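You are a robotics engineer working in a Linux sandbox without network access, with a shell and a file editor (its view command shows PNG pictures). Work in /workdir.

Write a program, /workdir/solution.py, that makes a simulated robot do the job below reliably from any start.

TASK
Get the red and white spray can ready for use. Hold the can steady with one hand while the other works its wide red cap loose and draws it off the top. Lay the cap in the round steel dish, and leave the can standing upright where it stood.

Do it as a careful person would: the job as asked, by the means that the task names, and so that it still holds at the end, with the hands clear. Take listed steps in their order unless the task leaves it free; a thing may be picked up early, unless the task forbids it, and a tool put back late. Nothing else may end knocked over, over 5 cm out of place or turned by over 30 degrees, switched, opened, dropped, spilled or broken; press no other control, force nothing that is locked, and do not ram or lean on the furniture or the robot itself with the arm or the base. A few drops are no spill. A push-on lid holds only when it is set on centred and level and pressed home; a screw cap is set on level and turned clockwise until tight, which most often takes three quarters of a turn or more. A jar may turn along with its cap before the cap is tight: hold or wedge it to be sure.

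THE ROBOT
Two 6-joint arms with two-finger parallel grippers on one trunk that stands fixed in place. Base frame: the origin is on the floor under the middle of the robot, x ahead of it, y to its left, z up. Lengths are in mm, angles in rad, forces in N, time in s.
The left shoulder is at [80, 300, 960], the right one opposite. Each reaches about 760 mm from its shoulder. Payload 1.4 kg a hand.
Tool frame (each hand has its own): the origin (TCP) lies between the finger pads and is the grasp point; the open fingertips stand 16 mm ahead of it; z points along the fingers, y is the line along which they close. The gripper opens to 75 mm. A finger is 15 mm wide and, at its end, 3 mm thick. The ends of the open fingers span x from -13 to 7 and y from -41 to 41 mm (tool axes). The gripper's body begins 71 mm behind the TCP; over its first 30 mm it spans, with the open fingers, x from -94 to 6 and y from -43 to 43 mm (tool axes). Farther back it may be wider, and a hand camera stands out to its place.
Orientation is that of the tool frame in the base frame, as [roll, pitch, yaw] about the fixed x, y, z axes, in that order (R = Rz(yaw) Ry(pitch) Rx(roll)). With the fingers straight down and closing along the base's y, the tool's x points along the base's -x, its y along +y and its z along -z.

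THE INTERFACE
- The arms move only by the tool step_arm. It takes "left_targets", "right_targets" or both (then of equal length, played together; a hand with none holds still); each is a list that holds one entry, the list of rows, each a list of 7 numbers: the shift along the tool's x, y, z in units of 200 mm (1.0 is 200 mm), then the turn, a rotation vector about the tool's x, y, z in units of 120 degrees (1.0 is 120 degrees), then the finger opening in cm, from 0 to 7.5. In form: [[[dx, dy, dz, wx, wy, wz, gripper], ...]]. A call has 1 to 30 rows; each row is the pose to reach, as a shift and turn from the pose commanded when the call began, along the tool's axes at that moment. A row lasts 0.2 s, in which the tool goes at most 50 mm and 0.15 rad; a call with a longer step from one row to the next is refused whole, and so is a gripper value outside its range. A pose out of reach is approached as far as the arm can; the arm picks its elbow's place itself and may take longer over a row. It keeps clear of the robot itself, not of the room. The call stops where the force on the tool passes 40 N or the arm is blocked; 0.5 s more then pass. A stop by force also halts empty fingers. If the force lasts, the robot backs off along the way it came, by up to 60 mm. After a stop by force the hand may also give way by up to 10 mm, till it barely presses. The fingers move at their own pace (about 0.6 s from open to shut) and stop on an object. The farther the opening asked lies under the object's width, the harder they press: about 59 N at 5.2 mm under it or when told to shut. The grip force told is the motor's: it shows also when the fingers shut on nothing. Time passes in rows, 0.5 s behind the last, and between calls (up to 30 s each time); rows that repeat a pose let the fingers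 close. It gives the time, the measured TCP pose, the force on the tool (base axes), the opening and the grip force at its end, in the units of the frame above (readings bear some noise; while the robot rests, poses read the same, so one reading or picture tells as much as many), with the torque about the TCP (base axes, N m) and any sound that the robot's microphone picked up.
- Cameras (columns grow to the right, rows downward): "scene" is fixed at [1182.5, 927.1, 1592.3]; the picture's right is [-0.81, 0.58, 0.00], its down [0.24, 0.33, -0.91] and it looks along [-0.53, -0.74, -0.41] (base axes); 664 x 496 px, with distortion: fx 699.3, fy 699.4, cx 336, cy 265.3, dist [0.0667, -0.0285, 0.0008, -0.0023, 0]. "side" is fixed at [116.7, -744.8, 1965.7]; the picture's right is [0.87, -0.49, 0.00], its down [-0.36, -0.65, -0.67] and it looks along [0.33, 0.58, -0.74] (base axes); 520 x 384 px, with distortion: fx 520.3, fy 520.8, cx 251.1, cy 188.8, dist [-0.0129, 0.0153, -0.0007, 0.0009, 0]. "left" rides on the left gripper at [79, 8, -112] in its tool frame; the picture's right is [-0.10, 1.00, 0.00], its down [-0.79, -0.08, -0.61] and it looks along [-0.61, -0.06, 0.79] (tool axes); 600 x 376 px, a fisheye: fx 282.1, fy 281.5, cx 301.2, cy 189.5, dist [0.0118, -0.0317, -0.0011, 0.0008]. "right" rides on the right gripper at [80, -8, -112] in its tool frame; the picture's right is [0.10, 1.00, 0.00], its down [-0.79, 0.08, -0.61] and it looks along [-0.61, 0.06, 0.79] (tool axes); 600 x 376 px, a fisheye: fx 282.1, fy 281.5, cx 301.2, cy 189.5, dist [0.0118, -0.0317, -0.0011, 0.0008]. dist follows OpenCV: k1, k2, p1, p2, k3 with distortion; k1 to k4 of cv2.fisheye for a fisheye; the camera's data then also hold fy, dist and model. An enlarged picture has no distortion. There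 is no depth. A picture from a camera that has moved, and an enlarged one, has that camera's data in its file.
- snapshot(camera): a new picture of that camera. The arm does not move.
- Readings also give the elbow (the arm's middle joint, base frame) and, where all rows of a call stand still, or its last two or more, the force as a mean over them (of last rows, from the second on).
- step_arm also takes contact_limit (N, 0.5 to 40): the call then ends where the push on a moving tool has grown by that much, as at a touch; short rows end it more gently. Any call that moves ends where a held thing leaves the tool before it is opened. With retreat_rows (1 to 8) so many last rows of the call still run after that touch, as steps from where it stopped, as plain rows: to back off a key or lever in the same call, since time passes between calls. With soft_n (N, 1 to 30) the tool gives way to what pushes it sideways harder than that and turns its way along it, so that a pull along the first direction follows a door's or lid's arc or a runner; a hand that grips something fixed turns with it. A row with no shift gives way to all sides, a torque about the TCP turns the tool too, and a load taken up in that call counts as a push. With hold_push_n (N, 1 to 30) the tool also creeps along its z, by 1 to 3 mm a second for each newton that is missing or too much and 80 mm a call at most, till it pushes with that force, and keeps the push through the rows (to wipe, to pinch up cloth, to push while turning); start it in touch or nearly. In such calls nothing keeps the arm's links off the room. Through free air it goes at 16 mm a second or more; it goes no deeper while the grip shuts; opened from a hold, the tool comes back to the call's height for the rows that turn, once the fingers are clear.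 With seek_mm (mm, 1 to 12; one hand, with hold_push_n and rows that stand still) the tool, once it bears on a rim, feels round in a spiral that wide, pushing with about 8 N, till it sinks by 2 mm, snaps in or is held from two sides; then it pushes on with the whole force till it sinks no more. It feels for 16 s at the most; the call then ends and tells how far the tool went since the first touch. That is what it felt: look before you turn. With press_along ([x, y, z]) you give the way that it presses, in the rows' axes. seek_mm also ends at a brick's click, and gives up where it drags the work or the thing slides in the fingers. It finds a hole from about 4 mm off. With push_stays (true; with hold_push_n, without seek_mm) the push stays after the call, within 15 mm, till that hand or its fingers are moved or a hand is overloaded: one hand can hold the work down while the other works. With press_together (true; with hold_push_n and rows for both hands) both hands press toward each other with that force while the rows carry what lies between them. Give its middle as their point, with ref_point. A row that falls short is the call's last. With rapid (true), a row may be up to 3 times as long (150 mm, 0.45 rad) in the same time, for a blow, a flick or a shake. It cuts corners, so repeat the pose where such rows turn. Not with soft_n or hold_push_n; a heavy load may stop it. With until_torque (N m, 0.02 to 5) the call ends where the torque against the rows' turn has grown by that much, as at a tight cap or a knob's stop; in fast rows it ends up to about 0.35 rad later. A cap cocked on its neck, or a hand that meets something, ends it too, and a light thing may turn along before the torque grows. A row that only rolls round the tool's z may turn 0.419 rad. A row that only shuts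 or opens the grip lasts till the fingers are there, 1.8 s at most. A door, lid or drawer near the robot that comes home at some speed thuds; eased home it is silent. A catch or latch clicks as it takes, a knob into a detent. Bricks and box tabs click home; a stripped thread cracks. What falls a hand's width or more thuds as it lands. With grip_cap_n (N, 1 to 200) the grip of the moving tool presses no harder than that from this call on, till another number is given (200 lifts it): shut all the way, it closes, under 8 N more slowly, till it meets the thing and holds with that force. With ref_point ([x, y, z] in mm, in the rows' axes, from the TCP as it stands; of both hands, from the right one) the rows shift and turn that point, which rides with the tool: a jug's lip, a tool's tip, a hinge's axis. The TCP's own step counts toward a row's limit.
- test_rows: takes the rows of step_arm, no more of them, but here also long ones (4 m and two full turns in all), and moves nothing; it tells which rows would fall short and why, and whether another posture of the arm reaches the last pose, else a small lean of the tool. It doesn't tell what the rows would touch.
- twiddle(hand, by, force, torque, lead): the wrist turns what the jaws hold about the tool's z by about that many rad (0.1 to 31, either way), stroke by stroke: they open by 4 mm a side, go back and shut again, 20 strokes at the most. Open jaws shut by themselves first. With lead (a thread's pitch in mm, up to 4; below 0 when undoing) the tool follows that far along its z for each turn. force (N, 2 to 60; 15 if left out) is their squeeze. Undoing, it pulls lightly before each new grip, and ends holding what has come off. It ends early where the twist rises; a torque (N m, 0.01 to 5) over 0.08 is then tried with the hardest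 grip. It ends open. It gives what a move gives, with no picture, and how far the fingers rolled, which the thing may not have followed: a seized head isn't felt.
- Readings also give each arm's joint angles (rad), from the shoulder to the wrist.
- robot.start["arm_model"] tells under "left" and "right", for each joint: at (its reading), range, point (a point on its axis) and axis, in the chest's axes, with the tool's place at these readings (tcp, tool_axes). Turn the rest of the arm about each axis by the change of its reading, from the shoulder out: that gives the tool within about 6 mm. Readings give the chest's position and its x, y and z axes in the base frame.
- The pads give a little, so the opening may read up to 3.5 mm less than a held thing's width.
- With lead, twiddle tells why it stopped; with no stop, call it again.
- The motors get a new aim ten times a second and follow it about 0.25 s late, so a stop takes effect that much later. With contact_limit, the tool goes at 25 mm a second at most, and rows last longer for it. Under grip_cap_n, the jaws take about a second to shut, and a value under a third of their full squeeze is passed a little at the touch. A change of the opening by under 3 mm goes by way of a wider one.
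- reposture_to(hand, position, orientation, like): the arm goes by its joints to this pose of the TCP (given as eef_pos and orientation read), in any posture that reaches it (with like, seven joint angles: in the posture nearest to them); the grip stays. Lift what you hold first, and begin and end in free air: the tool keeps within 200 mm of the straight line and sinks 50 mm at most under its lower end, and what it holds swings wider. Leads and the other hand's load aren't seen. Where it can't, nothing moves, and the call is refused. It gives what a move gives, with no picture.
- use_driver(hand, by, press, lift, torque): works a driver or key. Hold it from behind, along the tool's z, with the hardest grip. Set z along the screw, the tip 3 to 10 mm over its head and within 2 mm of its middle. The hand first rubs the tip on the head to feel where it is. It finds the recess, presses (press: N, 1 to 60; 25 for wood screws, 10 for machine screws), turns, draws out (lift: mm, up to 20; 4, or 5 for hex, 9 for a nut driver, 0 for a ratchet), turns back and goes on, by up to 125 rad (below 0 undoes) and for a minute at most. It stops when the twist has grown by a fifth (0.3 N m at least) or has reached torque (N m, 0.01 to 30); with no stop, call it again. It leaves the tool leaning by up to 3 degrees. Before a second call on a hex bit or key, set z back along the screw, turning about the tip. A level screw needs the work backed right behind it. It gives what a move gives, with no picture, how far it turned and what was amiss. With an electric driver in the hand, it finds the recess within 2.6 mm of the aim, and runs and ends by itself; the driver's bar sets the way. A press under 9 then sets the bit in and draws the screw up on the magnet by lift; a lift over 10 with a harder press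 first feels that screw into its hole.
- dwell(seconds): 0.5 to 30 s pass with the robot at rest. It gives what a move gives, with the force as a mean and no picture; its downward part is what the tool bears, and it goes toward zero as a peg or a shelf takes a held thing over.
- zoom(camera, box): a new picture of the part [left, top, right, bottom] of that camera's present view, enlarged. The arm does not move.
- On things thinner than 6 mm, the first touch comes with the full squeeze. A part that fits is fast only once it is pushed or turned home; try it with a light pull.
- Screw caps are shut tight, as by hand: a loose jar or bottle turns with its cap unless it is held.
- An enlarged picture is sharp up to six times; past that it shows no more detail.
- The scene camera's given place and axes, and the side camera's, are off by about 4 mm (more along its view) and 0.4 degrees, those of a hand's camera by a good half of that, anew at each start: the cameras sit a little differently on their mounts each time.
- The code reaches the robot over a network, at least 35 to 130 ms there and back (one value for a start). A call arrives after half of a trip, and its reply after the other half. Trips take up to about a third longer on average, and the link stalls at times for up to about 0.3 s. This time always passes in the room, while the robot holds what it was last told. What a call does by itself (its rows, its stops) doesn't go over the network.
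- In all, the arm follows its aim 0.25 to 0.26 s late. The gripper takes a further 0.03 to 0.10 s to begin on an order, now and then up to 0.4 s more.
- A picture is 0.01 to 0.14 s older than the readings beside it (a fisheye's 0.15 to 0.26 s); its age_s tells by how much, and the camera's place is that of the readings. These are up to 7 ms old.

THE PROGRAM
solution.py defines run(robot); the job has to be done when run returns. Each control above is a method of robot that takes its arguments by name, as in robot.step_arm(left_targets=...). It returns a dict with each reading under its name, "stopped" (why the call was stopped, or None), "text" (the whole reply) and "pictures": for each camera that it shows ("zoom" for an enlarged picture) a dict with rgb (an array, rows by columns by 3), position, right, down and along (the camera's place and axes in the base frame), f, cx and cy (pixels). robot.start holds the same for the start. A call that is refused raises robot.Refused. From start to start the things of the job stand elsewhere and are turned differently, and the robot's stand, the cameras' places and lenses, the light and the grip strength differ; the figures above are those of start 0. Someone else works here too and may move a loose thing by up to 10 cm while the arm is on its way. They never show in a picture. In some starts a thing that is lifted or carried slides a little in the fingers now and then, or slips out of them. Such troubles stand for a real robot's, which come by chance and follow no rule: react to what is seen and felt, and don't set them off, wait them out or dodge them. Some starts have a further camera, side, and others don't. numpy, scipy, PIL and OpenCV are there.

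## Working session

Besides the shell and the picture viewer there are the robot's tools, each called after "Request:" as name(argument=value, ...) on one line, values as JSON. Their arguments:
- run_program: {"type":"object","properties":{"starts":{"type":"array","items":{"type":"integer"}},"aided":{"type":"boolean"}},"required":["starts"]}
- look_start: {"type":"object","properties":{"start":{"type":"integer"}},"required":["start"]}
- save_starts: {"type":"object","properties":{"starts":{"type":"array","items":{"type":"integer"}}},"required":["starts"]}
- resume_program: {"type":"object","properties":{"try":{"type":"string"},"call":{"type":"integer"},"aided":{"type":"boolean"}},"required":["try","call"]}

Start 0 reads:
time: 0.0
left_eef_pos: [397.5, 297.8, 885.2]
left_orientation: [-3.136, 0.004, 3.131]
left_ft_force: [0.0, -0.6, 0.2]
left_torque: [0.0, 0.04, -0.02]
left_width: 75.0
left_grasp_force: 0.0
left_joint angles: [0.005, 0.466, 0.0, 1.627, 1.045, 1.566, -0.005]
left_elbow: [198.9, 299.0, 1196.2]
right_eef_pos: [398.1, -300.3, 884.5]
right_orientation: [-3.136, 0.004, -3.133]
right_ft_force: [0.0, -0.1, 0.7]
right_torque: [0.0, -0.01, 0.0]
right_width: 75.0
right_grasp_force: 0.0
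right_joint angles: [0.002, 0.468, 0.0, 1.627, 1.042, 1.576, -0.005]
right_elbow: [199.0, -300.0, 1195.9]
chest position: [-0.1, -0.1, 960.0]
chest axes: [[1.0, 0.0, 0.0], [0.0, 1.0, 0.0], [0.0, 0.0, 1.0]]
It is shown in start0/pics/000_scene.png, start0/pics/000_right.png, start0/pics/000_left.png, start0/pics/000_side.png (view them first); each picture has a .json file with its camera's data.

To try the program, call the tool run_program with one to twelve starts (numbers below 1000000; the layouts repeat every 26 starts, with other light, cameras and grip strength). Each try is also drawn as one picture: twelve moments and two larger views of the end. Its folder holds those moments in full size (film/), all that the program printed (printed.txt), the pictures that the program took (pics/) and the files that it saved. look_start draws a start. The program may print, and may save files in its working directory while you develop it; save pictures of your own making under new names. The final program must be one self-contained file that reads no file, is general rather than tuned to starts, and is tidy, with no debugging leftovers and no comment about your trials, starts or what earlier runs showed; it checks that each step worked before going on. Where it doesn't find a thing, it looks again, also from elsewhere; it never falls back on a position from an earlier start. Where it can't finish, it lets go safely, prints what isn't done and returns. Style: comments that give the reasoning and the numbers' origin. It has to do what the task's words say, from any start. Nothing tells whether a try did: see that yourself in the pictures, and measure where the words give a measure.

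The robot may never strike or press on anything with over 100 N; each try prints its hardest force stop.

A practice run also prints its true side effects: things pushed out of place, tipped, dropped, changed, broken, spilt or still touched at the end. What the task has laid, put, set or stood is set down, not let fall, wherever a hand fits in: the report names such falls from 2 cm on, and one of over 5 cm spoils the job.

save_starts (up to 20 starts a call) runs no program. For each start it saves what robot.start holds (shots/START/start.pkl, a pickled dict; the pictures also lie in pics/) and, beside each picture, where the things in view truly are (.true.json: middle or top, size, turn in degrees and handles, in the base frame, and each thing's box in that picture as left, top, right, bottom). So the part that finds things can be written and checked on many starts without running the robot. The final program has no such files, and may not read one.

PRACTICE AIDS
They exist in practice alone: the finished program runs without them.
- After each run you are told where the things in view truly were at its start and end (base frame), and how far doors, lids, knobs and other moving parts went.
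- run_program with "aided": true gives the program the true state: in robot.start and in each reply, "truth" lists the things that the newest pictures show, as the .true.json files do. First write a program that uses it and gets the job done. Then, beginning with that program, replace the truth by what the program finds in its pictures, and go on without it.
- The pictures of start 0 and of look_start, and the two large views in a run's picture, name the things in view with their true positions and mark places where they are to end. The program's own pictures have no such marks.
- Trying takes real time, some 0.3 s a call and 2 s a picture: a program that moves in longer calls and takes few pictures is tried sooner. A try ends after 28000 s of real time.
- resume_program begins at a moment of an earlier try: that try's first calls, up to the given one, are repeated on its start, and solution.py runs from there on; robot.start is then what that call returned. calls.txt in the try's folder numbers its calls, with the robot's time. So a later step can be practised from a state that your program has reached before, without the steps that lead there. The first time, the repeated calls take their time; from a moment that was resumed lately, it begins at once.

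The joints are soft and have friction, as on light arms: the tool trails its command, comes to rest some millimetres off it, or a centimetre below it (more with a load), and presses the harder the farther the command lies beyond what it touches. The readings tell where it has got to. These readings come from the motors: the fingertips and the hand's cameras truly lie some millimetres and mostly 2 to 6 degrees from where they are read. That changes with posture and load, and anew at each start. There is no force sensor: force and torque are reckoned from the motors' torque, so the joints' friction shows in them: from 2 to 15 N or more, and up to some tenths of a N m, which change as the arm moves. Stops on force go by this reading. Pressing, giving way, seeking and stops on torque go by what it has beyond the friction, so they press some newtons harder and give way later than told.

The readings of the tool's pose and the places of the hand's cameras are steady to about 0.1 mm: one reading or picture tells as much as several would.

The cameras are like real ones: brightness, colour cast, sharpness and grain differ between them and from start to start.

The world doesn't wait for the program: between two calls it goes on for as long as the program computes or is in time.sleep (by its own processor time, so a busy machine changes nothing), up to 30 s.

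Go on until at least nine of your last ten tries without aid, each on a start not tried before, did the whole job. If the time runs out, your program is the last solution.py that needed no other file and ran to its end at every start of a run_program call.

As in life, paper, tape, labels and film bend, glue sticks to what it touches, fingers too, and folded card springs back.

```bash
cd /workdir; ls -laR . | head -50; cat start0/pics/*.json; nproc; python3 -V; free -g
```

```text
.:
total 16
drwxr-xr-x  4 agent agent 4096 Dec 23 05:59 .
drwxr-xr-x 22 root  root  4096 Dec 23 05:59 ..
drwxr-xr-x  2 agent agent 4096 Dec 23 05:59 pics
drwxr-xr-x  3 agent agent 4096 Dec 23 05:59 start0

./pics:
total 8
drwxr-xr-x 2 agent agent 4096 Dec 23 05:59 .
drwxr-xr-x 4 agent agent 4096 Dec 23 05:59 ..

./start0:
total 12
drwxr-xr-x 3 agent agent 4096 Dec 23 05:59 .
drwxr-xr-x 4 agent agent 4096 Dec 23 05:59 ..
drwxr-xr-x 2 agent agent 4096 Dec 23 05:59 pics

./start0/pics:
total 1468
drwxr-xr-x 2 agent agent   4096 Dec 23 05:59 .
drwxr-xr-x 3 agent agent   4096 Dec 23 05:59 ..
-rw-r--r-- 1 agent agent    274 Jan  1  1970 000_left.json
-rw-r--r-- 1 agent agent 309310 Jan  1  1970 000_left.png
-rw-r--r-- 1 agent agent    274 Jan  1  1970 000_right.json
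-rw-r--r-- 1 agent agent 320420 Jan  1  1970 000_right.png
-rw-r--r-- 1 agent agent    276 Jan  1  1970 000_scene.json
-rw-r--r-- 1 agent agent 509645 Jan  1  1970 000_scene.png
-rw-r--r-- 1 agent agent    276 Jan  1  1970 000_side.json
-rw-r--r-- 1 agent agent 331540 Jan  1  1970 000_side.png
{"position": [317.1, 307.2, 996.6], "right": [0.1074, 0.9942, -0.0043], "down": [0.7844, -0.0821, 0.6147], "along": [0.6109, -0.0694, -0.7887], "f": 282.1, "cx": 301.2, "cy": 189.5, "fy": 281.5, "dist": [0.0118, -0.0317, -0.0011, 0.0008], "model": "fisheye", "age_s": 0.199}{"position": [318.6, -309.0, 996.6], "right": [-0.1056, 0.9944, -0.0063], "down": [0.7834, 0.0871, 0.6155], "along": [0.6126, 0.0601, -0.7882], "f": 282.1, "cx": 301.2, "cy": 189.5, "fy": 281.5, "dist": [0.0118, -0.0317, -0.0011, 0.0008], "model": "fisheye", "age_s": 0.206}{"position": [1182.5, 927.1, 1592.3], "right": [-0.8116, 0.5842, 0.0], "down": [0.2372, 0.3296, -0.9138], "along": [-0.5339, -0.7417, -0.4061], "f": 699.3, "cx": 336.0, "cy": 265.3, "fy": 699.4, "dist": [0.0667, -0.0285, 0.0008, -0.0023, 0], "model": "radial", "age_s": 0.102}{"position": [116.7, -744.8, 1965.7], "right": [0.8713, -0.4907, 0.0], "down": [-0.3645, -0.6473, -0.6695], "along": [0.3285, 0.5833, -0.7428], "f": 520.3, "cx": 251.1, "cy": 188.8, "fy": 520.8, "dist": [-0.0129, 0.0153, -0.0007, 0.0009, 0], "model": "radial", "age_s": 0.053}2
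Python 3.13.15
               total        used        free      shared  buff/cache   available
Mem:               3           0           3           0           0           3
Swap:              0           0           0
```

View /workdir/start0/pics/000_scene.png

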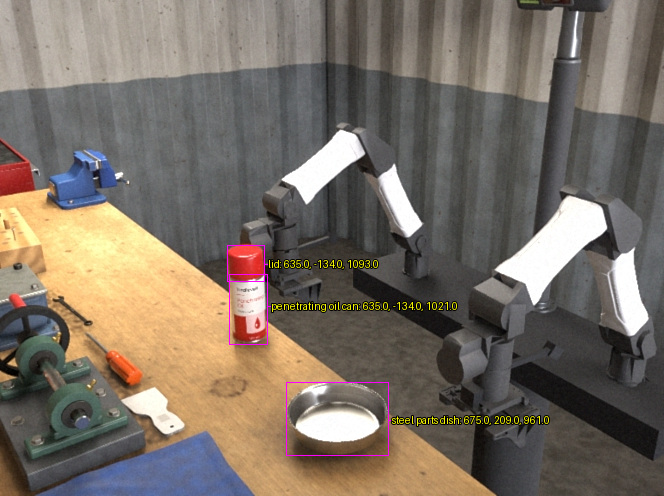

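View /workdir/start0/pics/000_right.png

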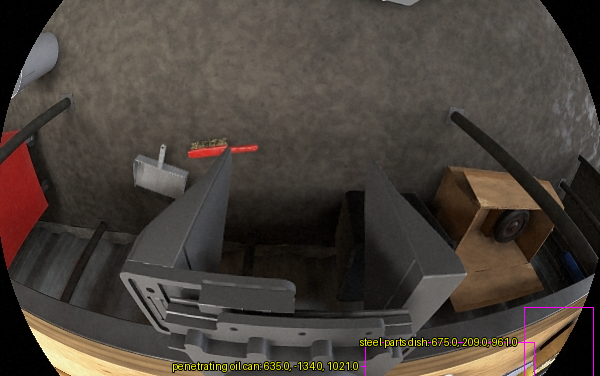

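View /workdir/start0/pics/000_left.png

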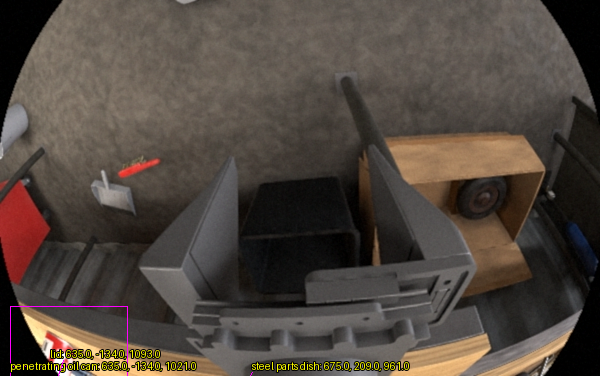

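View /workdir/start0/pics/000_side.png

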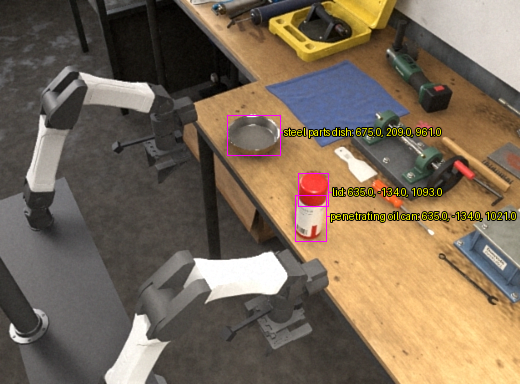

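Request:
save_starts(starts=[0,1,2,3,4,5,6,7,8,9,10,11,12,13,14,15,16,17,18,19])

```text
shots/0: start.pkl, pics/000_scene.true.json, pics/000_right.true.json, pics/000_left.true.json, pics/000_side.true.json
shots/1: start.pkl, pics/000_scene.true.json, pics/000_right.true.json, pics/000_left.true.json, pics/000_side.true.json
shots/2: start.pkl, pics/000_scene.true.json, pics/000_right.true.json, pics/000_left.true.json, pics/000_side.true.json
shots/3: start.pkl, pics/000_scene.true.json, pics/000_right.true.json, pics/000_left.true.json, pics/000_side.true.json
shots/4: start.pkl, pics/000_scene.true.json, pics/000_right.true.json, pics/000_left.true.json, pics/000_side.true.json
shots/5: start.pkl, pics/000_scene.true.json, pics/000_right.true.json, pics/000_left.true.json, pics/000_side.true.json
shots/6: start.pkl, pics/000_scene.true.json, pics/000_right.true.json, pics/000_left.true.json, pics/000_side.true.json
shots/7: start.pkl, pics/000_scene.true.json, pics/000_right.true.json, pics/000_left.true.json, pics/000_side.true.json
shots/8: start.pkl, pics/000_scene.true.json, pics/000_right.true.json, pics/000_left.true.json, pics/000_side.true.json
shots/9: start.pkl, pics/000_scene.true.json, pics/000_right.true.json, pics/000_left.true.json, pics/000_side.true.json
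shots/10: start.pkl, pics/000_scene.true.json, pics/000_right.true.json, pics/000_left.true.json, pics/000_side.true.json
shots/11: start.pkl, pics/000_scene.true.json, pics/000_right.true.json, pics/000_left.true.json, pics/000_side.true.json
shots/12: start.pkl, pics/000_scene.true.json, pics/000_right.true.json, pics/000_left.true.json, pics/000_side.true.json
shots/13: start.pkl, pics/000_scene.true.json, pics/000_right.true.json, pics/000_left.true.json, pics/000_side.true.json
shots/14: start.pkl, pics/000_scene.true.json, pics/000_right.true.json, pics/000_left.true.json, pics/000_side.true.json
shots/15: start.pkl, pics/000_scene.true.json, pics/000_right.true.json, pics/000_left.true.json, pics/000_side.true.json
shots/16: start.pkl, pics/000_scene.true.json, pics/000_right.true.json, pics/000_left.true.json, pics/000_side.true.json
shots/17: start.pkl, pics/000_scene.true.json, pics/000_right.true.json, pics/000_left.true.json, pics/000_side.true.json
shots/18: start.pkl, pics/000_scene.true.json, pics/000_right.true.json, pics/000_left.true.json, pics/000_side.true.json
shots/19: start.pkl, pics/000_scene.true.json, pics/000_right.true.json, pics/000_left.true.json, pics/000_side.true.json
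```

Request:
save_starts(starts=[20,21,22,23,24,25,26,27,28,29,30,31,32,33,34,35,36,37,38,39])

```text
shots/20: start.pkl, pics/000_scene.true.json, pics/000_right.true.json, pics/000_left.true.json, pics/000_side.true.json
shots/21: start.pkl, pics/000_scene.true.json, pics/000_right.true.json, pics/000_left.true.json, pics/000_side.true.json
shots/22: start.pkl, pics/000_scene.true.json, pics/000_right.true.json, pics/000_left.true.json, pics/000_side.true.json
shots/23: start.pkl, pics/000_scene.true.json, pics/000_right.true.json, pics/000_left.true.json, pics/000_side.true.json
shots/24: start.pkl, pics/000_scene.true.json, pics/000_right.true.json, pics/000_left.true.json, pics/000_side.true.json
shots/25: start.pkl, pics/000_scene.true.json, pics/000_right.true.json, pics/000_left.true.json, pics/000_side.true.json
shots/26: start.pkl, pics/000_scene.true.json, pics/000_right.true.json, pics/000_left.true.json, pics/000_side.true.json
shots/27: start.pkl, pics/000_scene.true.json, pics/000_right.true.json, pics/000_left.true.json, pics/000_side.true.json
shots/28: start.pkl, pics/000_scene.true.json, pics/000_right.true.json, pics/000_left.true.json, pics/000_side.true.json
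shots/29: start.pkl, pics/000_scene.true.json, pics/000_right.true.json, pics/000_left.true.json, pics/000_side.true.json
shots/30: start.pkl, pics/000_scene.true.json, pics/000_right.true.json, pics/000_left.true.json, pics/000_side.true.json
shots/31: start.pkl, pics/000_scene.true.json, pics/000_right.true.json, pics/000_left.true.json, pics/000_side.true.json
shots/32: start.pkl, pics/000_scene.true.json, pics/000_right.true.json, pics/000_left.true.json, pics/000_side.true.json
shots/33: start.pkl, pics/000_scene.true.json, pics/000_right.true.json, pics/000_left.true.json, pics/000_side.true.json
shots/34: start.pkl, pics/000_scene.true.json, pics/000_right.true.json, pics/000_left.true.json, pics/000_side.true.json
shots/35: start.pkl, pics/000_scene.true.json, pics/000_right.true.json, pics/000_left.true.json, pics/000_side.true.json
shots/36: start.pkl, pics/000_scene.true.json, pics/000_right.true.json, pics/000_left.true.json, pics/000_side.true.json
shots/37: start.pkl, pics/000_scene.true.json, pics/000_right.true.json, pics/000_left.true.json, pics/000_side.true.json
shots/38: start.pkl, pics/000_scene.true.json, pics/000_right.true.json, pics/000_left.true.json, pics/000_side.true.json
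shots/39: start.pkl, pics/000_scene.true.json, pics/000_right.true.json, pics/000_left.true.json, pics/000_side.true.json
```

```bash
cd /workdir; cat shots/0/pics/000_scene.true.json; echo; python3 -c "
import pickle
s=pickle.load(open('shots/0/start.pkl','rb'))
for k,v in s.items():
    if k=='pictures':
        for c,p in v.items(): print(c,{a:(b if a!='rgb' else b.shape) for a,b in p.items()})
    else: print(k,':',v)
"; pip list 2>/dev/null
```

```text
{"time_s": 0.0, "things": [{"name": "penetrating oil can", "centre": [635.0, -134.0, 1021.0], "size": [66.0, 66.0, 162.0], "yaw": 167.0, "tilt": 0, "foot_top_z": [940.0, 1101.0], "box": [229, 274, 267, 344]}, {"name": "parts dish", "top": [675.0, 209.0, 954.0], "size": [94.0, 94.0], "yaw": 128.0}, {"name": "steel parts dish", "centre": [675.0, 209.0, 961.0], "size": [150.0, 146.0, 42.0], "yaw": 128.0, "tilt": 0, "foot_top_z": [940.0, 982.0], "box": [286, 382, 388, 455]}, {"name": "lid", "centre": [635.0, -134.0, 1093.0], "size": [66.0, 66.0, 46.0], "yaw": 167.0, "tilt": 0, "foot_top_z": [1070.0, 1116.0], "box": [227, 245, 264, 281]}]}
stopped : None
text : time: 0.0
left_eef_pos: [397.5, 297.8, 885.2]
left_orientation: [-3.136, 0.004, 3.131]
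left_ft_force: [0.0, -0.6, 0.2]
left_torque: [0.0, 0.04, -0.02]
left_width: 75.0
left_grasp_force: 0.0
left_joint angles: [0.005, 0.466, 0.0, 1.627, 1.045, 1.566, -0.005]
left_elbow: [198.9, 299.0, 1196.2]
right_eef_pos: [398.1, -300.3, 884.5]
right_orientation: [-3.136, 0.004, -3.133]
right_ft_force: [0.0, -0.1, 0.7]
right_torque: [0.0, -0.01, 0.0]
right_width: 75.0
right_grasp_force: 0.0
right_joint angles: [0.002, 0.468, 0.0, 1.627, 1.042, 1.576, -0.005]
right_elbow: [199.0, -300.0, 1195.9]
chest position: [-0.1, -0.1, 960.0]
chest axes: [[1.0, 0.0, 0.0], [0.0, 1.0, 0.0], [0.0, 0.0, 1.0]]
time : 0.0
left_eef_pos : [397.5, 297.8, 885.2]
left_orientation : [-3.136, 0.004, 3.131]
left_ft_force : [0.0, -0.6, 0.2]
left_torque : [0.0, 0.04, -0.02]
left_width : 75.0
left_grasp_force : 0.0
left_joint angles : [0.005, 0.466, 0.0, 1.627, 1.045, 1.566, -0.005]
left_elbow : [198.9, 299.0, 1196.2]
right_eef_pos : [398.1, -300.3, 884.5]
right_orientation : [-3.136, 0.004, -3.133]
right_ft_force : [0.0, -0.1, 0.7]
right_torque : [0.0, -0.01, 0.0]
right_width : 75.0
right_grasp_force : 0.0
right_joint angles : [0.002, 0.468, 0.0, 1.627, 1.042, 1.576, -0.005]
right_elbow : [199.0, -300.0, 1195.9]
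chest position : [-0.1, -0.1, 960.0]
chest axes : [[1.0, 0.0, 0.0], [0.0, 1.0, 0.0], [0.0, 0.0, 1.0]]
scene {'position': array([1182.5,  927.1, 1592.3]), 'right': array([-0.8116,  0.5842,  0.    ]), 'down': array([ 0.2372,  0.3296, -0.9138]), 'along': array([-0.5339, -0.7417, -0.4061]), 'f': 699.3, 'cx': 336.0, 'cy': 265.3, 'fy': 699.4, 'dist': array([ 0.0667, -0.0285,  0.0008, -0.0023,  0.    ]), 'model': 'radial', 'age_s': 0.102, 'rgb': (496, 664, 3)}
right {'position': array([ 318.6, -309. ,  996.6]), 'right': array([-0.1056,  0.9944, -0.0063]), 'down': array([0.7834, 0.0871, 0.6155]), 'along': array([ 0.6126,  0.0601, -0.7882]), 'f': 282.1, 'cx': 301.2, 'cy': 189.5, 'fy': 281.5, 'dist': array([ 0.0118, -0.0317, -0.0011,  0.0008]), 'model': 'fisheye', 'age_s': 0.206, 'rgb': (376, 600, 3)}
left {'position': array([317.1, 307.2, 996.6]), 'right': array([ 0.1074,  0.9942, -0.0043]), 'down': array([ 0.7844, -0.0821,  0.6147]), 'along': array([ 0.6109, -0.0694, -0.7887]), 'f': 282.1, 'cx': 301.2, 'cy': 189.5, 'fy': 281.5, 'dist': array([ 0.0118, -0.0317, -0.0011,  0.0008]), 'model': 'fisheye', 'age_s': 0.199, 'rgb': (376, 600, 3)}
side {'position': array([ 116.7, -744.8, 1965.7]), 'right': array([ 0.8713, -0.4907,  0.    ]), 'down': array([-0.3645, -0.6473, -0.6695]), 'along': array([ 0.3285,  0.5833, -0.7428]), 'f': 520.3, 'cx': 251.1, 'cy': 188.8, 'fy': 520.8, 'dist': array([-0.0129,  0.0153, -0.0007,  0.0009,  0.    ]), 'model': 'radial', 'age_s': 0.053, 'rgb': (384, 520, 3)}
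arm_model : {'left': {'at': [0.00454, 0.46653, 0.0, 1.6263, 1.04615, 1.56608, -0.00559], 'range': [[-2.58309, 3.01942], [-1.53589, 2.05949], [0.0, 0.0], [0.03491, 3.05433], [-1.53589, 1.53589], [0.03491, 3.10669], [-2.05949, 2.05949]], 'point': [[60.0, 300.0, -40.9], [80.0, 299.9, 0.0], [80.0, 299.9, 0.0], [198.7, 299.3, 235.8], [441.0, 298.2, 165.6], [480.7, 298.1, 91.7], [441.3, 298.1, 56.3]], 'axis': [[0.0, 0.0, -1.0], [0.0046, 1.0, 0.0], [0.0, 0.0, 0.0], [0.0046, 1.0, 0.0], [0.0046, 1.0, 0.0], [1.0, -0.0046, 0.0026], [-0.0026, 0.0048, 1.0]], 'slides': [False, False, False, False, False, False, False], 'tcp': [397.6, 297.9, -74.8], 'tool_axes': [[-0.9999, 0.0102, -0.0026], [0.0102, 0.9999, -0.0048], [0.0026, -0.0048, -1.0]]}, 'right': {'at': [0.00244, 0.46722, 0.0, 1.62734, 1.04266, 1.57656, -0.00541], 'range': [[-2.58309, 3.01942], [-1.53589, 2.05949], [0.0, 0.0], [0.03491, 3.05433], [-1.53589, 1.53589], [0.03491, 3.10669], [-2.05949, 2.05949]], 'point': [[60.0, -300.0, -40.9], [80.0, -299.9, 0.0], [80.0, -299.9, 0.0], [198.9, -299.6, 235.7], [441.1, -299.1, 165.1], [480.9, -299.0, 91.3], [441.6, -299.3, 55.8]], 'axis': [[0.0, 0.0, 1.0], [-0.0024, 1.0, 0.0], [0.0, 0.0, 0.0], [-0.0024, 1.0, 0.0], [-0.0024, 1.0, 0.0], [-1.0, -0.0024, -0.0044], [0.0044, -0.0057, -1.0]], 'slides': [False, False, False, False, False, False, False], 'tcp': [398.1, -300.4, -75.4], 'tool_axes': [[-1.0, -0.0079, -0.0043], [-0.0079, 1.0, -0.0057], [0.0044, -0.0057, -1.0]]}}
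```

```bash
cd /workdir; cat > survey.py <<'E'
import pickle, json, numpy as np, cv2, os, sys
ims=[]
for i in range(40):
    s=pickle.load(open(f'shots/{i}/start.pkl','rb'))
    t=json.load(open(f'shots/{i}/pics/000_scene.true.json'))['things']
    d={x['name']:x for x in t}
    print(i, list(s['pictures']), 'chest',s['chest position'], 'L',s['left_eef_pos'], 'cam',s['pictures']['scene']['position'], s['pictures']['scene']['rgb'].shape,s['pictures']['scene']['f'])
    for x in t:
        if x['name']!='parts dish': print('     ',x['name'],x.get('centre'),x['size'],x.get('foot_top_z'),x.get('yaw'),x.get('box'))
    ims.append(cv2.resize(s['pictures']['scene']['rgb'],(498,372)))
for k in range(0,40,12):
    sub=ims[k:k+12]
    while len(sub)<12: sub.append(np.zeros_like(ims[0]))
    m=np.vstack([np.hstack(sub[r*4:r*4+4]) for r in range(3)])
    cv2.imwrite(f'pics/mont{k}.png',m[:,:,::-1])
E
python3 survey.py
```

```text
0 ['scene', 'right', 'left', 'side'] chest [-0.1, -0.1, 960.0] L [397.5, 297.8, 885.2] cam [1182.5  927.1 1592.3] (496, 664, 3) 699.3
      penetrating oil can [635.0, -134.0, 1021.0] [66.0, 66.0, 162.0] [940.0, 1101.0] 167.0 [229, 274, 267, 344]
      steel parts dish [675.0, 209.0, 961.0] [150.0, 146.0, 42.0] [940.0, 982.0] 128.0 [286, 382, 388, 455]
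      lid [635.0, -134.0, 1093.0] [66.0, 66.0, 46.0] [1070.0, 1116.0] 167.0 [227, 245, 264, 281]
1 ['scene', 'right', 'left', 'side'] chest [-0.1, 0.1, 959.9] L [395.7, 301.5, 887.0] cam [1055.1  626.8 1453.9] (496, 664, 3) 699.3
      penetrating oil can [684.0, -67.0, 1021.0] [66.0, 66.0, 162.0] [940.0, 1101.0] 47.0 [146, 305, 208, 411]
      steel parts dish [645.0, 185.0, 961.0] [150.0, 146.0, 42.0] [940.0, 982.0] -130.0 [266, 407, 409, 516]
      lid [684.0, -67.0, 1093.0] [66.0, 66.0, 46.0] [1070.0, 1116.0] 47.0 [142, 261, 201, 317]
      orange flat screwdriver [830.0, -252.0, 953.0] [205.0, 29.0, 25.0] [940.0, 965.0] -86.0 [-24, 344, 57, 413]
2 ['scene', 'right', 'left', 'side'] chest [-0.1, -0.0, 960.1] L [306.4, 300.8, 885.2] cam [1182.3 -427.8 1351.9] (496, 664, 3) 699.3
      penetrating oil can [520.0, -81.0, 1021.0] [66.0, 66.0, 162.0] [940.0, 1101.0] -111.0 [315, 341, 372, 457]
      lid [520.0, -81.0, 1093.0] [66.0, 66.0, 46.0] [1070.0, 1116.0] -111.0 [315, 292, 372, 349]
      steel parts dish [618.0, 107.0, 961.0] [150.0, 146.0, 42.0] [940.0, 982.0] 173.0 [461, 384, 598, 466]
3 ['scene', 'right', 'left', 'side'] chest [-0.2, 0.1, 959.8] L [396.8, 299.4, 884.8] cam [1196.   528.3 1280.3] (496, 664, 3) 699.3
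      penetrating oil can [676.0, -162.0, 1021.0] [66.0, 66.0, 162.0] [940.0, 1101.0] -124.0 [110, 305, 171, 417]
      steel parts dish [613.0, 65.0, 961.0] [150.0, 146.0, 42.0] [940.0, 982.0] -24.0 [250, 377, 384, 452]
      lid [676.0, -162.0, 1093.0] [66.0, 66.0, 46.0] [1070.0, 1116.0] -124.0 [108, 264, 166, 312]
4 ['scene', 'right', 'left', 'side'] chest [-0.0, -0.0, 959.8] L [397.9, 297.6, 885.5] cam [1254.6  352.2 1261.1] (496, 664, 3) 699.3
      penetrating oil can [591.0, -250.0, 1021.0] [66.0, 66.0, 162.0] [940.0, 1101.0] 90.0 [96, 301, 156, 409]
      steel parts dish [625.0, 156.0, 961.0] [150.0, 146.0, 42.0] [940.0, 982.0] 180.0 [347, 402, 498, 490]
      lid [591.0, -250.0, 1093.0] [66.0, 66.0, 46.0] [1070.0, 1116.0] 90.0 [94, 262, 151, 307]
5 ['scene', 'right', 'left', 'side'] chest [-0.0, 0.1, 960.0] L [306.2, 302.0, 884.7] cam [1152.8  458.7 1466.1] (496, 664, 3) 691.0
      penetrating oil can [565.0, -143.0, 1021.0] [66.0, 66.0, 162.0] [940.0, 1101.0] 155.0 [146, 287, 204, 384]
      steel parts dish [627.0, 146.0, 961.0] [150.0, 146.0, 42.0] [940.0, 982.0] 103.0 [266, 400, 403, 505]
      lid [565.0, -143.0, 1093.0] [66.0, 66.0, 46.0] [1070.0, 1116.0] 155.0 [142, 246, 197, 297]
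6 ['scene', 'right', 'left', 'side'] chest [-0.1, 0.1, 960.0] L [306.9, 300.7, 885.9] cam [ 770.2  739.2 1425.3] (496, 664, 3) 699.3
      penetrating oil can [524.0, -246.0, 1021.0] [66.0, 66.0, 162.0] [940.0, 1101.0] -56.0 [213, 277, 260, 364]
      lid [524.0, -246.0, 1093.0] [66.0, 66.0, 46.0] [1070.0, 1116.0] -56.0 [212, 242, 256, 284]
      steel parts dish [570.0, 34.0, 961.0] [150.0, 146.0, 42.0] [940.0, 982.0] -138.0 [195, 394, 324, 481]
7 ['scene', 'right', 'left', 'side'] chest [-0.2, -0.0, 960.0] L [305.6, 301.1, 885.2] cam [1132.6  435.9 1380.1] (496, 664, 3) 672.2
      penetrating oil can [522.0, -40.0, 1021.0] [66.0, 66.0, 162.0] [940.0, 1101.0] 115.0 [186, 301, 247, 409]
      steel parts dish [567.0, 197.0, 961.0] [150.0, 146.0, 42.0] [940.0, 982.0] -5.0 [307, 394, 451, 497]
      lid [522.0, -40.0, 1093.0] [66.0, 66.0, 46.0] [1070.0, 1116.0] 115.0 [184, 257, 242, 311]
8 ['scene', 'right', 'left', 'side'] chest [-0.2, 0.0, 959.9] L [397.2, 302.7, 885.1] cam [1215.   504.9 1274.6] (496, 664, 3) 699.3
      penetrating oil can [607.0, -279.0, 1021.0] [66.0, 66.0, 162.0] [940.0, 1101.0] -166.0 [101, 282, 155, 380]
      lid [607.0, -279.0, 1093.0] [66.0, 66.0, 46.0] [1070.0, 1116.0] -166.0 [99, 247, 151, 288]
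      steel parts dish [662.0, 73.0, 961.0] [150.0, 146.0, 42.0] [940.0, 982.0] -81.0 [232, 388, 374, 470]
      orange flat screwdriver [830.0, -252.0, 953.0] [205.0, 29.0, 25.0] [940.0, 965.0] -86.0 [-25, 413, 53, 456]
9 ['scene', 'right', 'left', 'side'] chest [-0.1, -0.1, 959.9] L [397.3, 297.9, 883.7] cam [1284.1  449.9 1260.1] (496, 664, 3) 699.3
      penetrating oil can [620.0, -186.0, 1021.0] [66.0, 66.0, 162.0] [940.0, 1101.0] 123.0 [130, 300, 187, 406]
      lid [620.0, -186.0, 1093.0] [66.0, 66.0, 46.0] [1070.0, 1116.0] 123.0 [130, 262, 183, 306]
      steel parts dish [687.0, 134.0, 961.0] [150.0, 146.0, 42.0] [940.0, 982.0] -117.0 [277, 403, 426, 490]
10 ['scene', 'right', 'left', 'side'] chest [0.0, -0.1, 959.9] L [397.4, 299.6, 885.1] cam [ 155.7 -692.3 1450.4] (496, 664, 3) 499.7
      penetrating oil can [663.0, -79.0, 1021.0] [66.0, 66.0, 162.0] [940.0, 1101.0] -169.0 [400, 243, 440, 310]
      steel parts dish [635.0, 119.0, 961.0] [150.0, 146.0, 42.0] [940.0, 982.0] 169.0 [313, 230, 386, 272]
      lid [663.0, -79.0, 1093.0] [66.0, 66.0, 46.0] [1070.0, 1116.0] -169.0 [402, 211, 443, 250]
      black combination spanner [826.0, -334.0, 942.0] [166.0, 22.0, 5.0] [940.0, 945.0] -84.0 [549, 328, 653, 388]
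11 ['scene', 'right', 'left', 'side'] chest [-0.1, -0.0, 959.9] L [397.6, 300.8, 885.2] cam [1033.6  614.  1429.9] (496, 664, 3) 668.7
      penetrating oil can [658.0, -119.0, 1021.0] [66.0, 66.0, 162.0] [940.0, 1101.0] 174.0 [146, 288, 205, 387]
      steel parts dish [617.0, 156.0, 961.0] [150.0, 146.0, 42.0] [940.0, 982.0] 127.0 [268, 387, 403, 486]
      lid [658.0, -119.0, 1093.0] [66.0, 66.0, 46.0] [1070.0, 1116.0] 174.0 [142, 247, 196, 299]
      orange flat screwdriver [830.0, -252.0, 953.0] [205.0, 29.0, 25.0] [940.0, 965.0] -86.0 [-22, 347, 59, 415]
12 ['scene', 'right', 'left', 'side'] chest [0.1, -0.2, 960.0] L [305.7, 299.3, 884.2] cam [1204.2 -334.2 1417.5] (496, 664, 3) 699.3
      penetrating oil can [550.0, -197.0, 1021.0] [66.0, 66.0, 162.0] [940.0, 1101.0] -25.0 [278, 343, 339, 461]
      lid [550.0, -197.0, 1093.0] [66.0, 66.0, 46.0] [1070.0, 1116.0] -25.0 [276, 291, 338, 355]
      steel parts dish [562.0, -16.0, 961.0] [150.0, 146.0, 42.0] [940.0, 982.0] -35.0 [398, 362, 530, 450]
13 ['scene', 'right', 'left', 'side'] chest [0.2, 0.1, 960.0] L [397.6, 300.0, 885.3] cam [1214.4 -333.6 1417.4] (496, 664, 3) 699.3
      penetrating oil can [588.0, -67.0, 1021.0] [66.0, 66.0, 162.0] [940.0, 1101.0] 42.0 [315, 360, 375, 478]
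      steel parts dish [613.0, 168.0, 961.0] [150.0, 146.0, 42.0] [940.0, 982.0] 5.0 [470, 367, 601, 452]
      lid [588.0, -67.0, 1093.0] [66.0, 66.0, 46.0] [1070.0, 1116.0] 42.0 [316, 308, 376, 372]
14 ['scene', 'right', 'left', 'side'] chest [0.1, -0.0, 959.9] L [308.8, 299.8, 884.7] cam [1193.4 -446.  1335.1] (496, 664, 3) 688.3
      penetrating oil can [597.0, -222.0, 1021.0] [66.0, 66.0, 162.0] [940.0, 1101.0] -125.0 [254, 369, 321, 503]
      lid [597.0, -222.0, 1093.0] [66.0, 66.0, 46.0] [1070.0, 1116.0] -125.0 [252, 313, 320, 379]
      steel parts dish [595.0, -56.0, 961.0] [150.0, 146.0, 42.0] [940.0, 982.0] 64.0 [360, 385, 497, 471]
15 ['scene', 'right', 'left', 'side'] chest [0.2, 0.1, 960.1] L [304.2, 300.2, 884.0] cam [ 937.8  664.1 1457.6] (496, 664, 3) 649.4
      penetrating oil can [568.0, -92.0, 1021.0] [66.0, 66.0, 162.0] [940.0, 1101.0] -95.0 [202, 273, 254, 363]
      steel parts dish [612.0, 197.0, 961.0] [150.0, 146.0, 42.0] [940.0, 982.0] -109.0 [249, 402, 386, 510]
      lid [568.0, -92.0, 1093.0] [66.0, 66.0, 46.0] [1070.0, 1116.0] -95.0 [200, 234, 248, 282]
16 ['scene', 'right', 'left', 'side'] chest [-0.0, -0.1, 959.8] L [397.2, 297.5, 884.8] cam [ 996.3  636.1 1436.9] (496, 664, 3) 673.1
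      penetrating oil can [624.0, -28.0, 1021.0] [66.0, 66.0, 162.0] [940.0, 1101.0] 90.0 [165, 298, 226, 402]
      steel parts dish [631.0, 122.0, 961.0] [150.0, 146.0, 42.0] [940.0, 982.0] -106.0 [195, 377, 332, 476]
      lid [624.0, -28.0, 1093.0] [66.0, 66.0, 46.0] [1070.0, 1116.0] 90.0 [162, 254, 219, 310]
17 ['scene', 'right', 'left', 'side'] chest [-0.0, -0.1, 960.0] L [307.2, 300.8, 884.1] cam [1090.4  594.3 1309.7] (496, 664, 3) 699.3
      penetrating oil can [536.0, -84.0, 1021.0] [66.0, 66.0, 162.0] [940.0, 1101.0] 23.0 [160, 307, 217, 413]
      lid [536.0, -84.0, 1093.0] [66.0, 66.0, 46.0] [1070.0, 1116.0] 23.0 [159, 266, 213, 314]
      steel parts dish [620.0, 85.0, 961.0] [150.0, 146.0, 42.0] [940.0, 982.0] -28.0 [160, 402, 304, 490]
18 ['scene', 'right', 'left', 'side'] chest [0.1, -0.1, 959.9] L [396.9, 299.9, 884.5] cam [1212.7 -429.  1378.7] (496, 664, 3) 699.3
      penetrating oil can [601.0, -96.0, 1021.0] [66.0, 66.0, 162.0] [940.0, 1101.0] -9.0 [313, 352, 373, 471]
      steel parts dish [631.0, 147.0, 961.0] [150.0, 146.0, 42.0] [940.0, 982.0] 135.0 [465, 359, 592, 434]
      lid [601.0, -96.0, 1093.0] [66.0, 66.0, 46.0] [1070.0, 1116.0] -9.0 [312, 300, 373, 361]
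      orange flat screwdriver [830.0, -252.0, 953.0] [205.0, 29.0, 25.0] [940.0, 965.0] -86.0 None
19 ['scene', 'right', 'left', 'side'] chest [0.0, 0.0, 959.8] L [397.7, 297.6, 885.3] cam [1197.7  555.2 1290.1] (496, 664, 3) 699.3
      penetrating oil can [621.0, -98.0, 1021.0] [66.0, 66.0, 162.0] [940.0, 1101.0] 70.0 [153, 306, 210, 414]
      steel parts dish [688.0, 132.0, 961.0] [150.0, 146.0, 42.0] [940.0, 982.0] -34.0 [211, 409, 361, 501]
      lid [621.0, -98.0, 1093.0] [66.0, 66.0, 46.0] [1070.0, 1116.0] 70.0 [152, 266, 207, 313]
20 ['scene', 'right', 'left', 'side'] chest [0.1, -0.0, 959.9] L [397.8, 302.1, 886.2] cam [ 901.6 -781.2 1375.8] (496, 664, 3) 699.3
      penetrating oil can [649.0, -210.0, 1021.0] [66.0, 66.0, 162.0] [940.0, 1101.0] -148.0 [310, 384, 377, 518]
      lid [649.0, -210.0, 1093.0] [66.0, 66.0, 46.0] [1070.0, 1116.0] -148.0 [310, 326, 377, 396]
      steel parts dish [744.0, -34.0, 961.0] [150.0, 146.0, 42.0] [940.0, 982.0] -85.0 [414, 374, 546, 456]
21 ['scene', 'right', 'left', 'side'] chest [-0.1, -0.1, 959.9] L [393.7, 299.5, 888.6] cam [ 530.1  815.1 1385.4] (496, 664, 3) 699.3
      penetrating oil can [603.0, -39.0, 1021.0] [66.0, 66.0, 162.0] [940.0, 1101.0] 137.0 [271, 298, 321, 397]
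      steel parts dish [695.0, 106.0, 961.0] [150.0, 146.0, 42.0] [940.0, 982.0] 8.0 [138, 381, 272, 468]
      lid [603.0, -39.0, 1093.0] [66.0, 66.0, 46.0] [1070.0, 1116.0] 137.0 [271, 258, 321, 306]
22 ['scene', 'right', 'left', 'side'] chest [-0.1, -0.0, 960.2] L [396.3, 299.5, 885.5] cam [1241.9 -346.5 1411.1] (496, 664, 3) 699.3
      penetrating oil can [613.0, -160.0, 1021.0] [66.0, 66.0, 162.0] [940.0, 1101.0] 82.0 [224, 368, 290, 492]
      steel parts dish [618.0, 214.0, 961.0] [150.0, 146.0, 42.0] [940.0, 982.0] -65.0 [481, 348, 606, 424]
      lid [613.0, -160.0, 1093.0] [66.0, 66.0, 46.0] [1070.0, 1116.0] 82.0 [222, 315, 288, 381]
23 ['scene', 'right', 'left', 'side'] chest [-0.2, 0.1, 959.9] L [397.4, 301.1, 885.5] cam [1009.2  675.  1411.7] (496, 664, 3) 699.3
      penetrating oil can [720.0, -77.0, 1021.0] [66.0, 66.0, 162.0] [940.0, 1101.0] -97.0 [167, 320, 227, 426]
      steel parts dish [611.0, 95.0, 961.0] [150.0, 146.0, 42.0] [940.0, 982.0] -133.0 [281, 386, 412, 475]
      lid [720.0, -77.0, 1093.0] [66.0, 66.0, 46.0] [1070.0, 1116.0] -97.0 [165, 276, 222, 329]
24 ['scene', 'right', 'left', 'side'] chest [-0.0, -0.0, 960.0] L [397.5, 301.3, 885.4] cam [ 448.3  838.3 1270. ] (496, 664, 3) 699.3
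      penetrating oil can [637.0, -246.0, 1021.0] [66.0, 66.0, 162.0] [940.0, 1101.0] -29.0 [251, 254, 294, 338]
      steel parts dish [633.0, 151.0, 961.0] [150.0, 146.0, 42.0] [940.0, 982.0] 41.0 [135, 379, 273, 462]
      lid [637.0, -246.0, 1093.0] [66.0, 66.0, 46.0] [1070.0, 1116.0] -29.0 [250, 222, 293, 257]
      orange flat screwdriver [830.0, -252.0, 953.0] [205.0, 29.0, 25.0] [940.0, 965.0] -86.0 [130, 305, 173, 348]
25 ['scene', 'right', 'left', 'side'] chest [0.0, 0.0, 960.0] L [398.1, 299.3, 885.0] cam [1305.3  359.9 1371.6] (496, 664, 3) 699.3
      penetrating oil can [627.0, -90.0, 1021.0] [66.0, 66.0, 162.0] [940.0, 1101.0] -137.0 [167, 310, 229, 419]
      steel parts dish [688.0, 126.0, 961.0] [150.0, 146.0, 42.0] [940.0, 982.0] 110.0 [273, 397, 417, 494]
      lid [627.0, -90.0, 1093.0] [66.0, 66.0, 46.0] [1070.0, 1116.0] -137.0 [164, 266, 223, 319]
26 ['scene', 'right', 'left', 'side'] chest [-0.1, 0.0, 960.1] L [398.3, 300.0, 885.6] cam [1248.2  419.2 1435.3] (496, 664, 3) 669.1
      penetrating oil can [635.0, -134.0, 1021.0] [66.0, 66.0, 162.0] [940.0, 1101.0] 167.0 [155, 286, 213, 385]
      steel parts dish [675.0, 209.0, 961.0] [150.0, 146.0, 42.0] [940.0, 982.0] 128.0 [342, 395, 481, 498]
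      lid [635.0, -134.0, 1093.0] [66.0, 66.0, 46.0] [1070.0, 1116.0] 167.0 [151, 246, 206, 297]
27 ['scene', 'right', 'left', 'side'] chest [-0.1, 0.1, 960.1] L [395.9, 300.9, 886.9] cam [1004.3 -681.5 1419. ] (496, 664, 3) 692.2
      penetrating oil can [684.0, -67.0, 1021.0] [66.0, 66.0, 162.0] [940.0, 1101.0] 47.0 [416, 332, 482, 448]
      steel parts dish [645.0, 185.0, 961.0] [150.0, 146.0, 42.0] [940.0, 982.0] -130.0 [480, 293, 566, 355]
      lid [684.0, -67.0, 1093.0] [66.0, 66.0, 46.0] [1070.0, 1116.0] 47.0 [422, 281, 485, 344]
      orange flat screwdriver [830.0, -252.0, 953.0] [205.0, 29.0, 25.0] [940.0, 965.0] -86.0 [499, 502, 544, 534]
28 ['scene', 'right', 'left', 'side'] chest [-0.2, -0.0, 959.9] L [306.1, 300.8, 885.2] cam [ -64.7 1372.9 1773.8] (496, 664, 3) 699.3
      penetrating oil can [520.0, -81.0, 1021.0] [66.0, 66.0, 162.0] [940.0, 1101.0] -111.0 [311, 233, 337, 284]
      steel parts dish [618.0, 107.0, 961.0] [150.0, 146.0, 42.0] [940.0, 982.0] 173.0 [222, 276, 288, 317]
      lid [520.0, -81.0, 1093.0] [66.0, 66.0, 46.0] [1070.0, 1116.0] -111.0 [310, 210, 337, 237]
29 ['scene', 'right', 'left', 'side'] chest [0.2, 0.0, 960.0] L [396.7, 298.2, 885.4] cam [ 839.5  774.2 1322.7] (496, 664, 3) 699.3
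      penetrating oil can [676.0, -162.0, 1021.0] [66.0, 66.0, 162.0] [940.0, 1101.0] -124.0 [179, 296, 231, 393]
      steel parts dish [613.0, 65.0, 961.0] [150.0, 146.0, 42.0] [940.0, 982.0] -24.0 [232, 387, 364, 465]
      lid [676.0, -162.0, 1093.0] [66.0, 66.0, 46.0] [1070.0, 1116.0] -124.0 [177, 259, 227, 302]
30 ['scene', 'right', 'left', 'side'] chest [0.0, 0.0, 960.1] L [398.1, 298.1, 885.3] cam [1201.8  359.  1438.7] (496, 664, 3) 674.7
      penetrating oil can [591.0, -250.0, 1021.0] [66.0, 66.0, 162.0] [940.0, 1101.0] 90.0 [116, 272, 175, 370]
      steel parts dish [625.0, 156.0, 961.0] [150.0, 146.0, 42.0] [940.0, 982.0] 180.0 [344, 390, 483, 493]
      lid [591.0, -250.0, 1093.0] [66.0, 66.0, 46.0] [1070.0, 1116.0] 90.0 [112, 233, 166, 282]
31 ['scene', 'right', 'left', 'side'] chest [0.1, -0.1, 960.0] L [306.3, 300.1, 884.6] cam [1173.3  471.5 1399.4] (496, 664, 3) 696.5
      penetrating oil can [565.0, -143.0, 1021.0] [66.0, 66.0, 162.0] [940.0, 1101.0] 155.0 [144, 283, 203, 384]
      steel parts dish [627.0, 146.0, 961.0] [150.0, 146.0, 42.0] [940.0, 982.0] 103.0 [267, 393, 408, 493]
      lid [565.0, -143.0, 1093.0] [66.0, 66.0, 46.0] [1070.0, 1116.0] 155.0 [142, 242, 196, 293]
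32 ['scene', 'right', 'left', 'side'] chest [-0.2, 0.1, 959.9] L [306.6, 300.7, 885.0] cam [1187.5  346.3 1409.7] (496, 664, 3) 699.3
      penetrating oil can [524.0, -246.0, 1021.0] [66.0, 66.0, 162.0] [940.0, 1101.0] -56.0 [116, 293, 175, 393]
      lid [524.0, -246.0, 1093.0] [66.0, 66.0, 46.0] [1070.0, 1116.0] -56.0 [113, 253, 167, 302]
      steel parts dish [570.0, 34.0, 961.0] [150.0, 146.0, 42.0] [940.0, 982.0] -138.0 [249, 384, 381, 474]
33 ['scene', 'right', 'left', 'side'] chest [0.1, -0.1, 960.0] L [304.7, 297.9, 884.8] cam [1154.7  347.8 1439.2] (496, 664, 3) 678.8
      penetrating oil can [522.0, -40.0, 1021.0] [66.0, 66.0, 162.0] [940.0, 1101.0] 115.0 [197, 307, 259, 413]
      steel parts dish [567.0, 197.0, 961.0] [150.0, 146.0, 42.0] [940.0, 982.0] -5.0 [335, 391, 476, 497]
      lid [522.0, -40.0, 1093.0] [66.0, 66.0, 46.0] [1070.0, 1116.0] 115.0 [194, 262, 253, 319]
34 ['scene', 'right', 'left', 'side'] chest [0.2, 0.1, 960.1] L [397.4, 299.6, 885.0] cam [ 506.1  837.1 1270.8] (496, 664, 3) 699.3
      penetrating oil can [607.0, -279.0, 1021.0] [66.0, 66.0, 162.0] [940.0, 1101.0] -166.0 [288, 271, 328, 353]
      lid [607.0, -279.0, 1093.0] [66.0, 66.0, 46.0] [1070.0, 1116.0] -166.0 [288, 240, 328, 274]
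      steel parts dish [662.0, 73.0, 961.0] [150.0, 146.0, 42.0] [940.0, 982.0] -81.0 [168, 378, 300, 450]
      orange flat screwdriver [830.0, -252.0, 953.0] [205.0, 29.0, 25.0] [940.0, 965.0] -86.0 [147, 325, 184, 371]
35 ['scene', 'right', 'left', 'side'] chest [-0.3, -0.1, 959.7] L [397.5, 301.3, 884.4] cam [1165.9  605.3 1252.2] (496, 664, 3) 699.3
      penetrating oil can [620.0, -186.0, 1021.0] [66.0, 66.0, 162.0] [940.0, 1101.0] 123.0 [129, 288, 183, 390]
      lid [620.0, -186.0, 1093.0] [66.0, 66.0, 46.0] [1070.0, 1116.0] 123.0 [128, 252, 180, 294]
      steel parts dish [687.0, 134.0, 961.0] [150.0, 146.0, 42.0] [940.0, 982.0] -117.0 [216, 399, 367, 485]
36 ['scene', 'right', 'left', 'side'] chest [0.1, -0.1, 959.9] L [397.4, 299.2, 885.2] cam [ 498.3 -837.9 1291. ] (496, 664, 3) 699.3
      penetrating oil can [663.0, -79.0, 1021.0] [66.0, 66.0, 162.0] [940.0, 1101.0] -169.0 [399, 368, 458, 489]
      steel parts dish [635.0, 119.0, 961.0] [150.0, 146.0, 42.0] [940.0, 982.0] 169.0 [327, 374, 401, 428]
      lid [663.0, -79.0, 1093.0] [66.0, 66.0, 46.0] [1070.0, 1116.0] -169.0 [401, 323, 458, 375]
      black combination spanner [826.0, -334.0, 942.0] [166.0, 22.0, 5.0] [940.0, 945.0] -84.0 None
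37 ['scene', 'right', 'left', 'side'] chest [-0.1, 0.2, 959.9] L [397.2, 299.9, 885.2] cam [ 962.   695.2 1354.7] (496, 664, 3) 695.3
      penetrating oil can [658.0, -119.0, 1021.0] [66.0, 66.0, 162.0] [940.0, 1101.0] 174.0 [166, 291, 222, 393]
      steel parts dish [617.0, 156.0, 961.0] [150.0, 146.0, 42.0] [940.0, 982.0] 127.0 [260, 401, 406, 499]
      lid [658.0, -119.0, 1093.0] [66.0, 66.0, 46.0] [1070.0, 1116.0] 174.0 [164, 250, 218, 298]
      orange flat screwdriver [830.0, -252.0, 953.0] [205.0, 29.0, 25.0] [940.0, 965.0] -86.0 [14, 343, 72, 406]
38 ['scene', 'right', 'left', 'side'] chest [0.1, -0.1, 959.8] L [306.6, 301.4, 884.9] cam [1180.1 -351.9 1453.3] (496, 664, 3) 699.3
      penetrating oil can [550.0, -197.0, 1021.0] [66.0, 66.0, 162.0] [940.0, 1101.0] -25.0 [274, 353, 335, 468]
      lid [550.0, -197.0, 1093.0] [66.0, 66.0, 46.0] [1070.0, 1116.0] -25.0 [272, 298, 335, 366]
      steel parts dish [562.0, -16.0, 961.0] [150.0, 146.0, 42.0] [940.0, 982.0] -35.0 [394, 361, 525, 454]
39 ['scene', 'right', 'left', 'side'] chest [-0.2, 0.0, 959.9] L [397.5, 299.9, 885.5] cam [ 965.8 -670.5 1341.3] (496, 664, 3) 699.3
      penetrating oil can [588.0, -67.0, 1021.0] [66.0, 66.0, 162.0] [940.0, 1101.0] 42.0 [335, 367, 396, 492]
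      steel parts dish [613.0, 168.0, 961.0] [150.0, 146.0, 42.0] [940.0, 982.0] 5.0 [418, 361, 532, 423]
      lid [588.0, -67.0, 1093.0] [66.0, 66.0, 46.0] [1070.0, 1116.0] 42.0 [336, 316, 397, 376]
```

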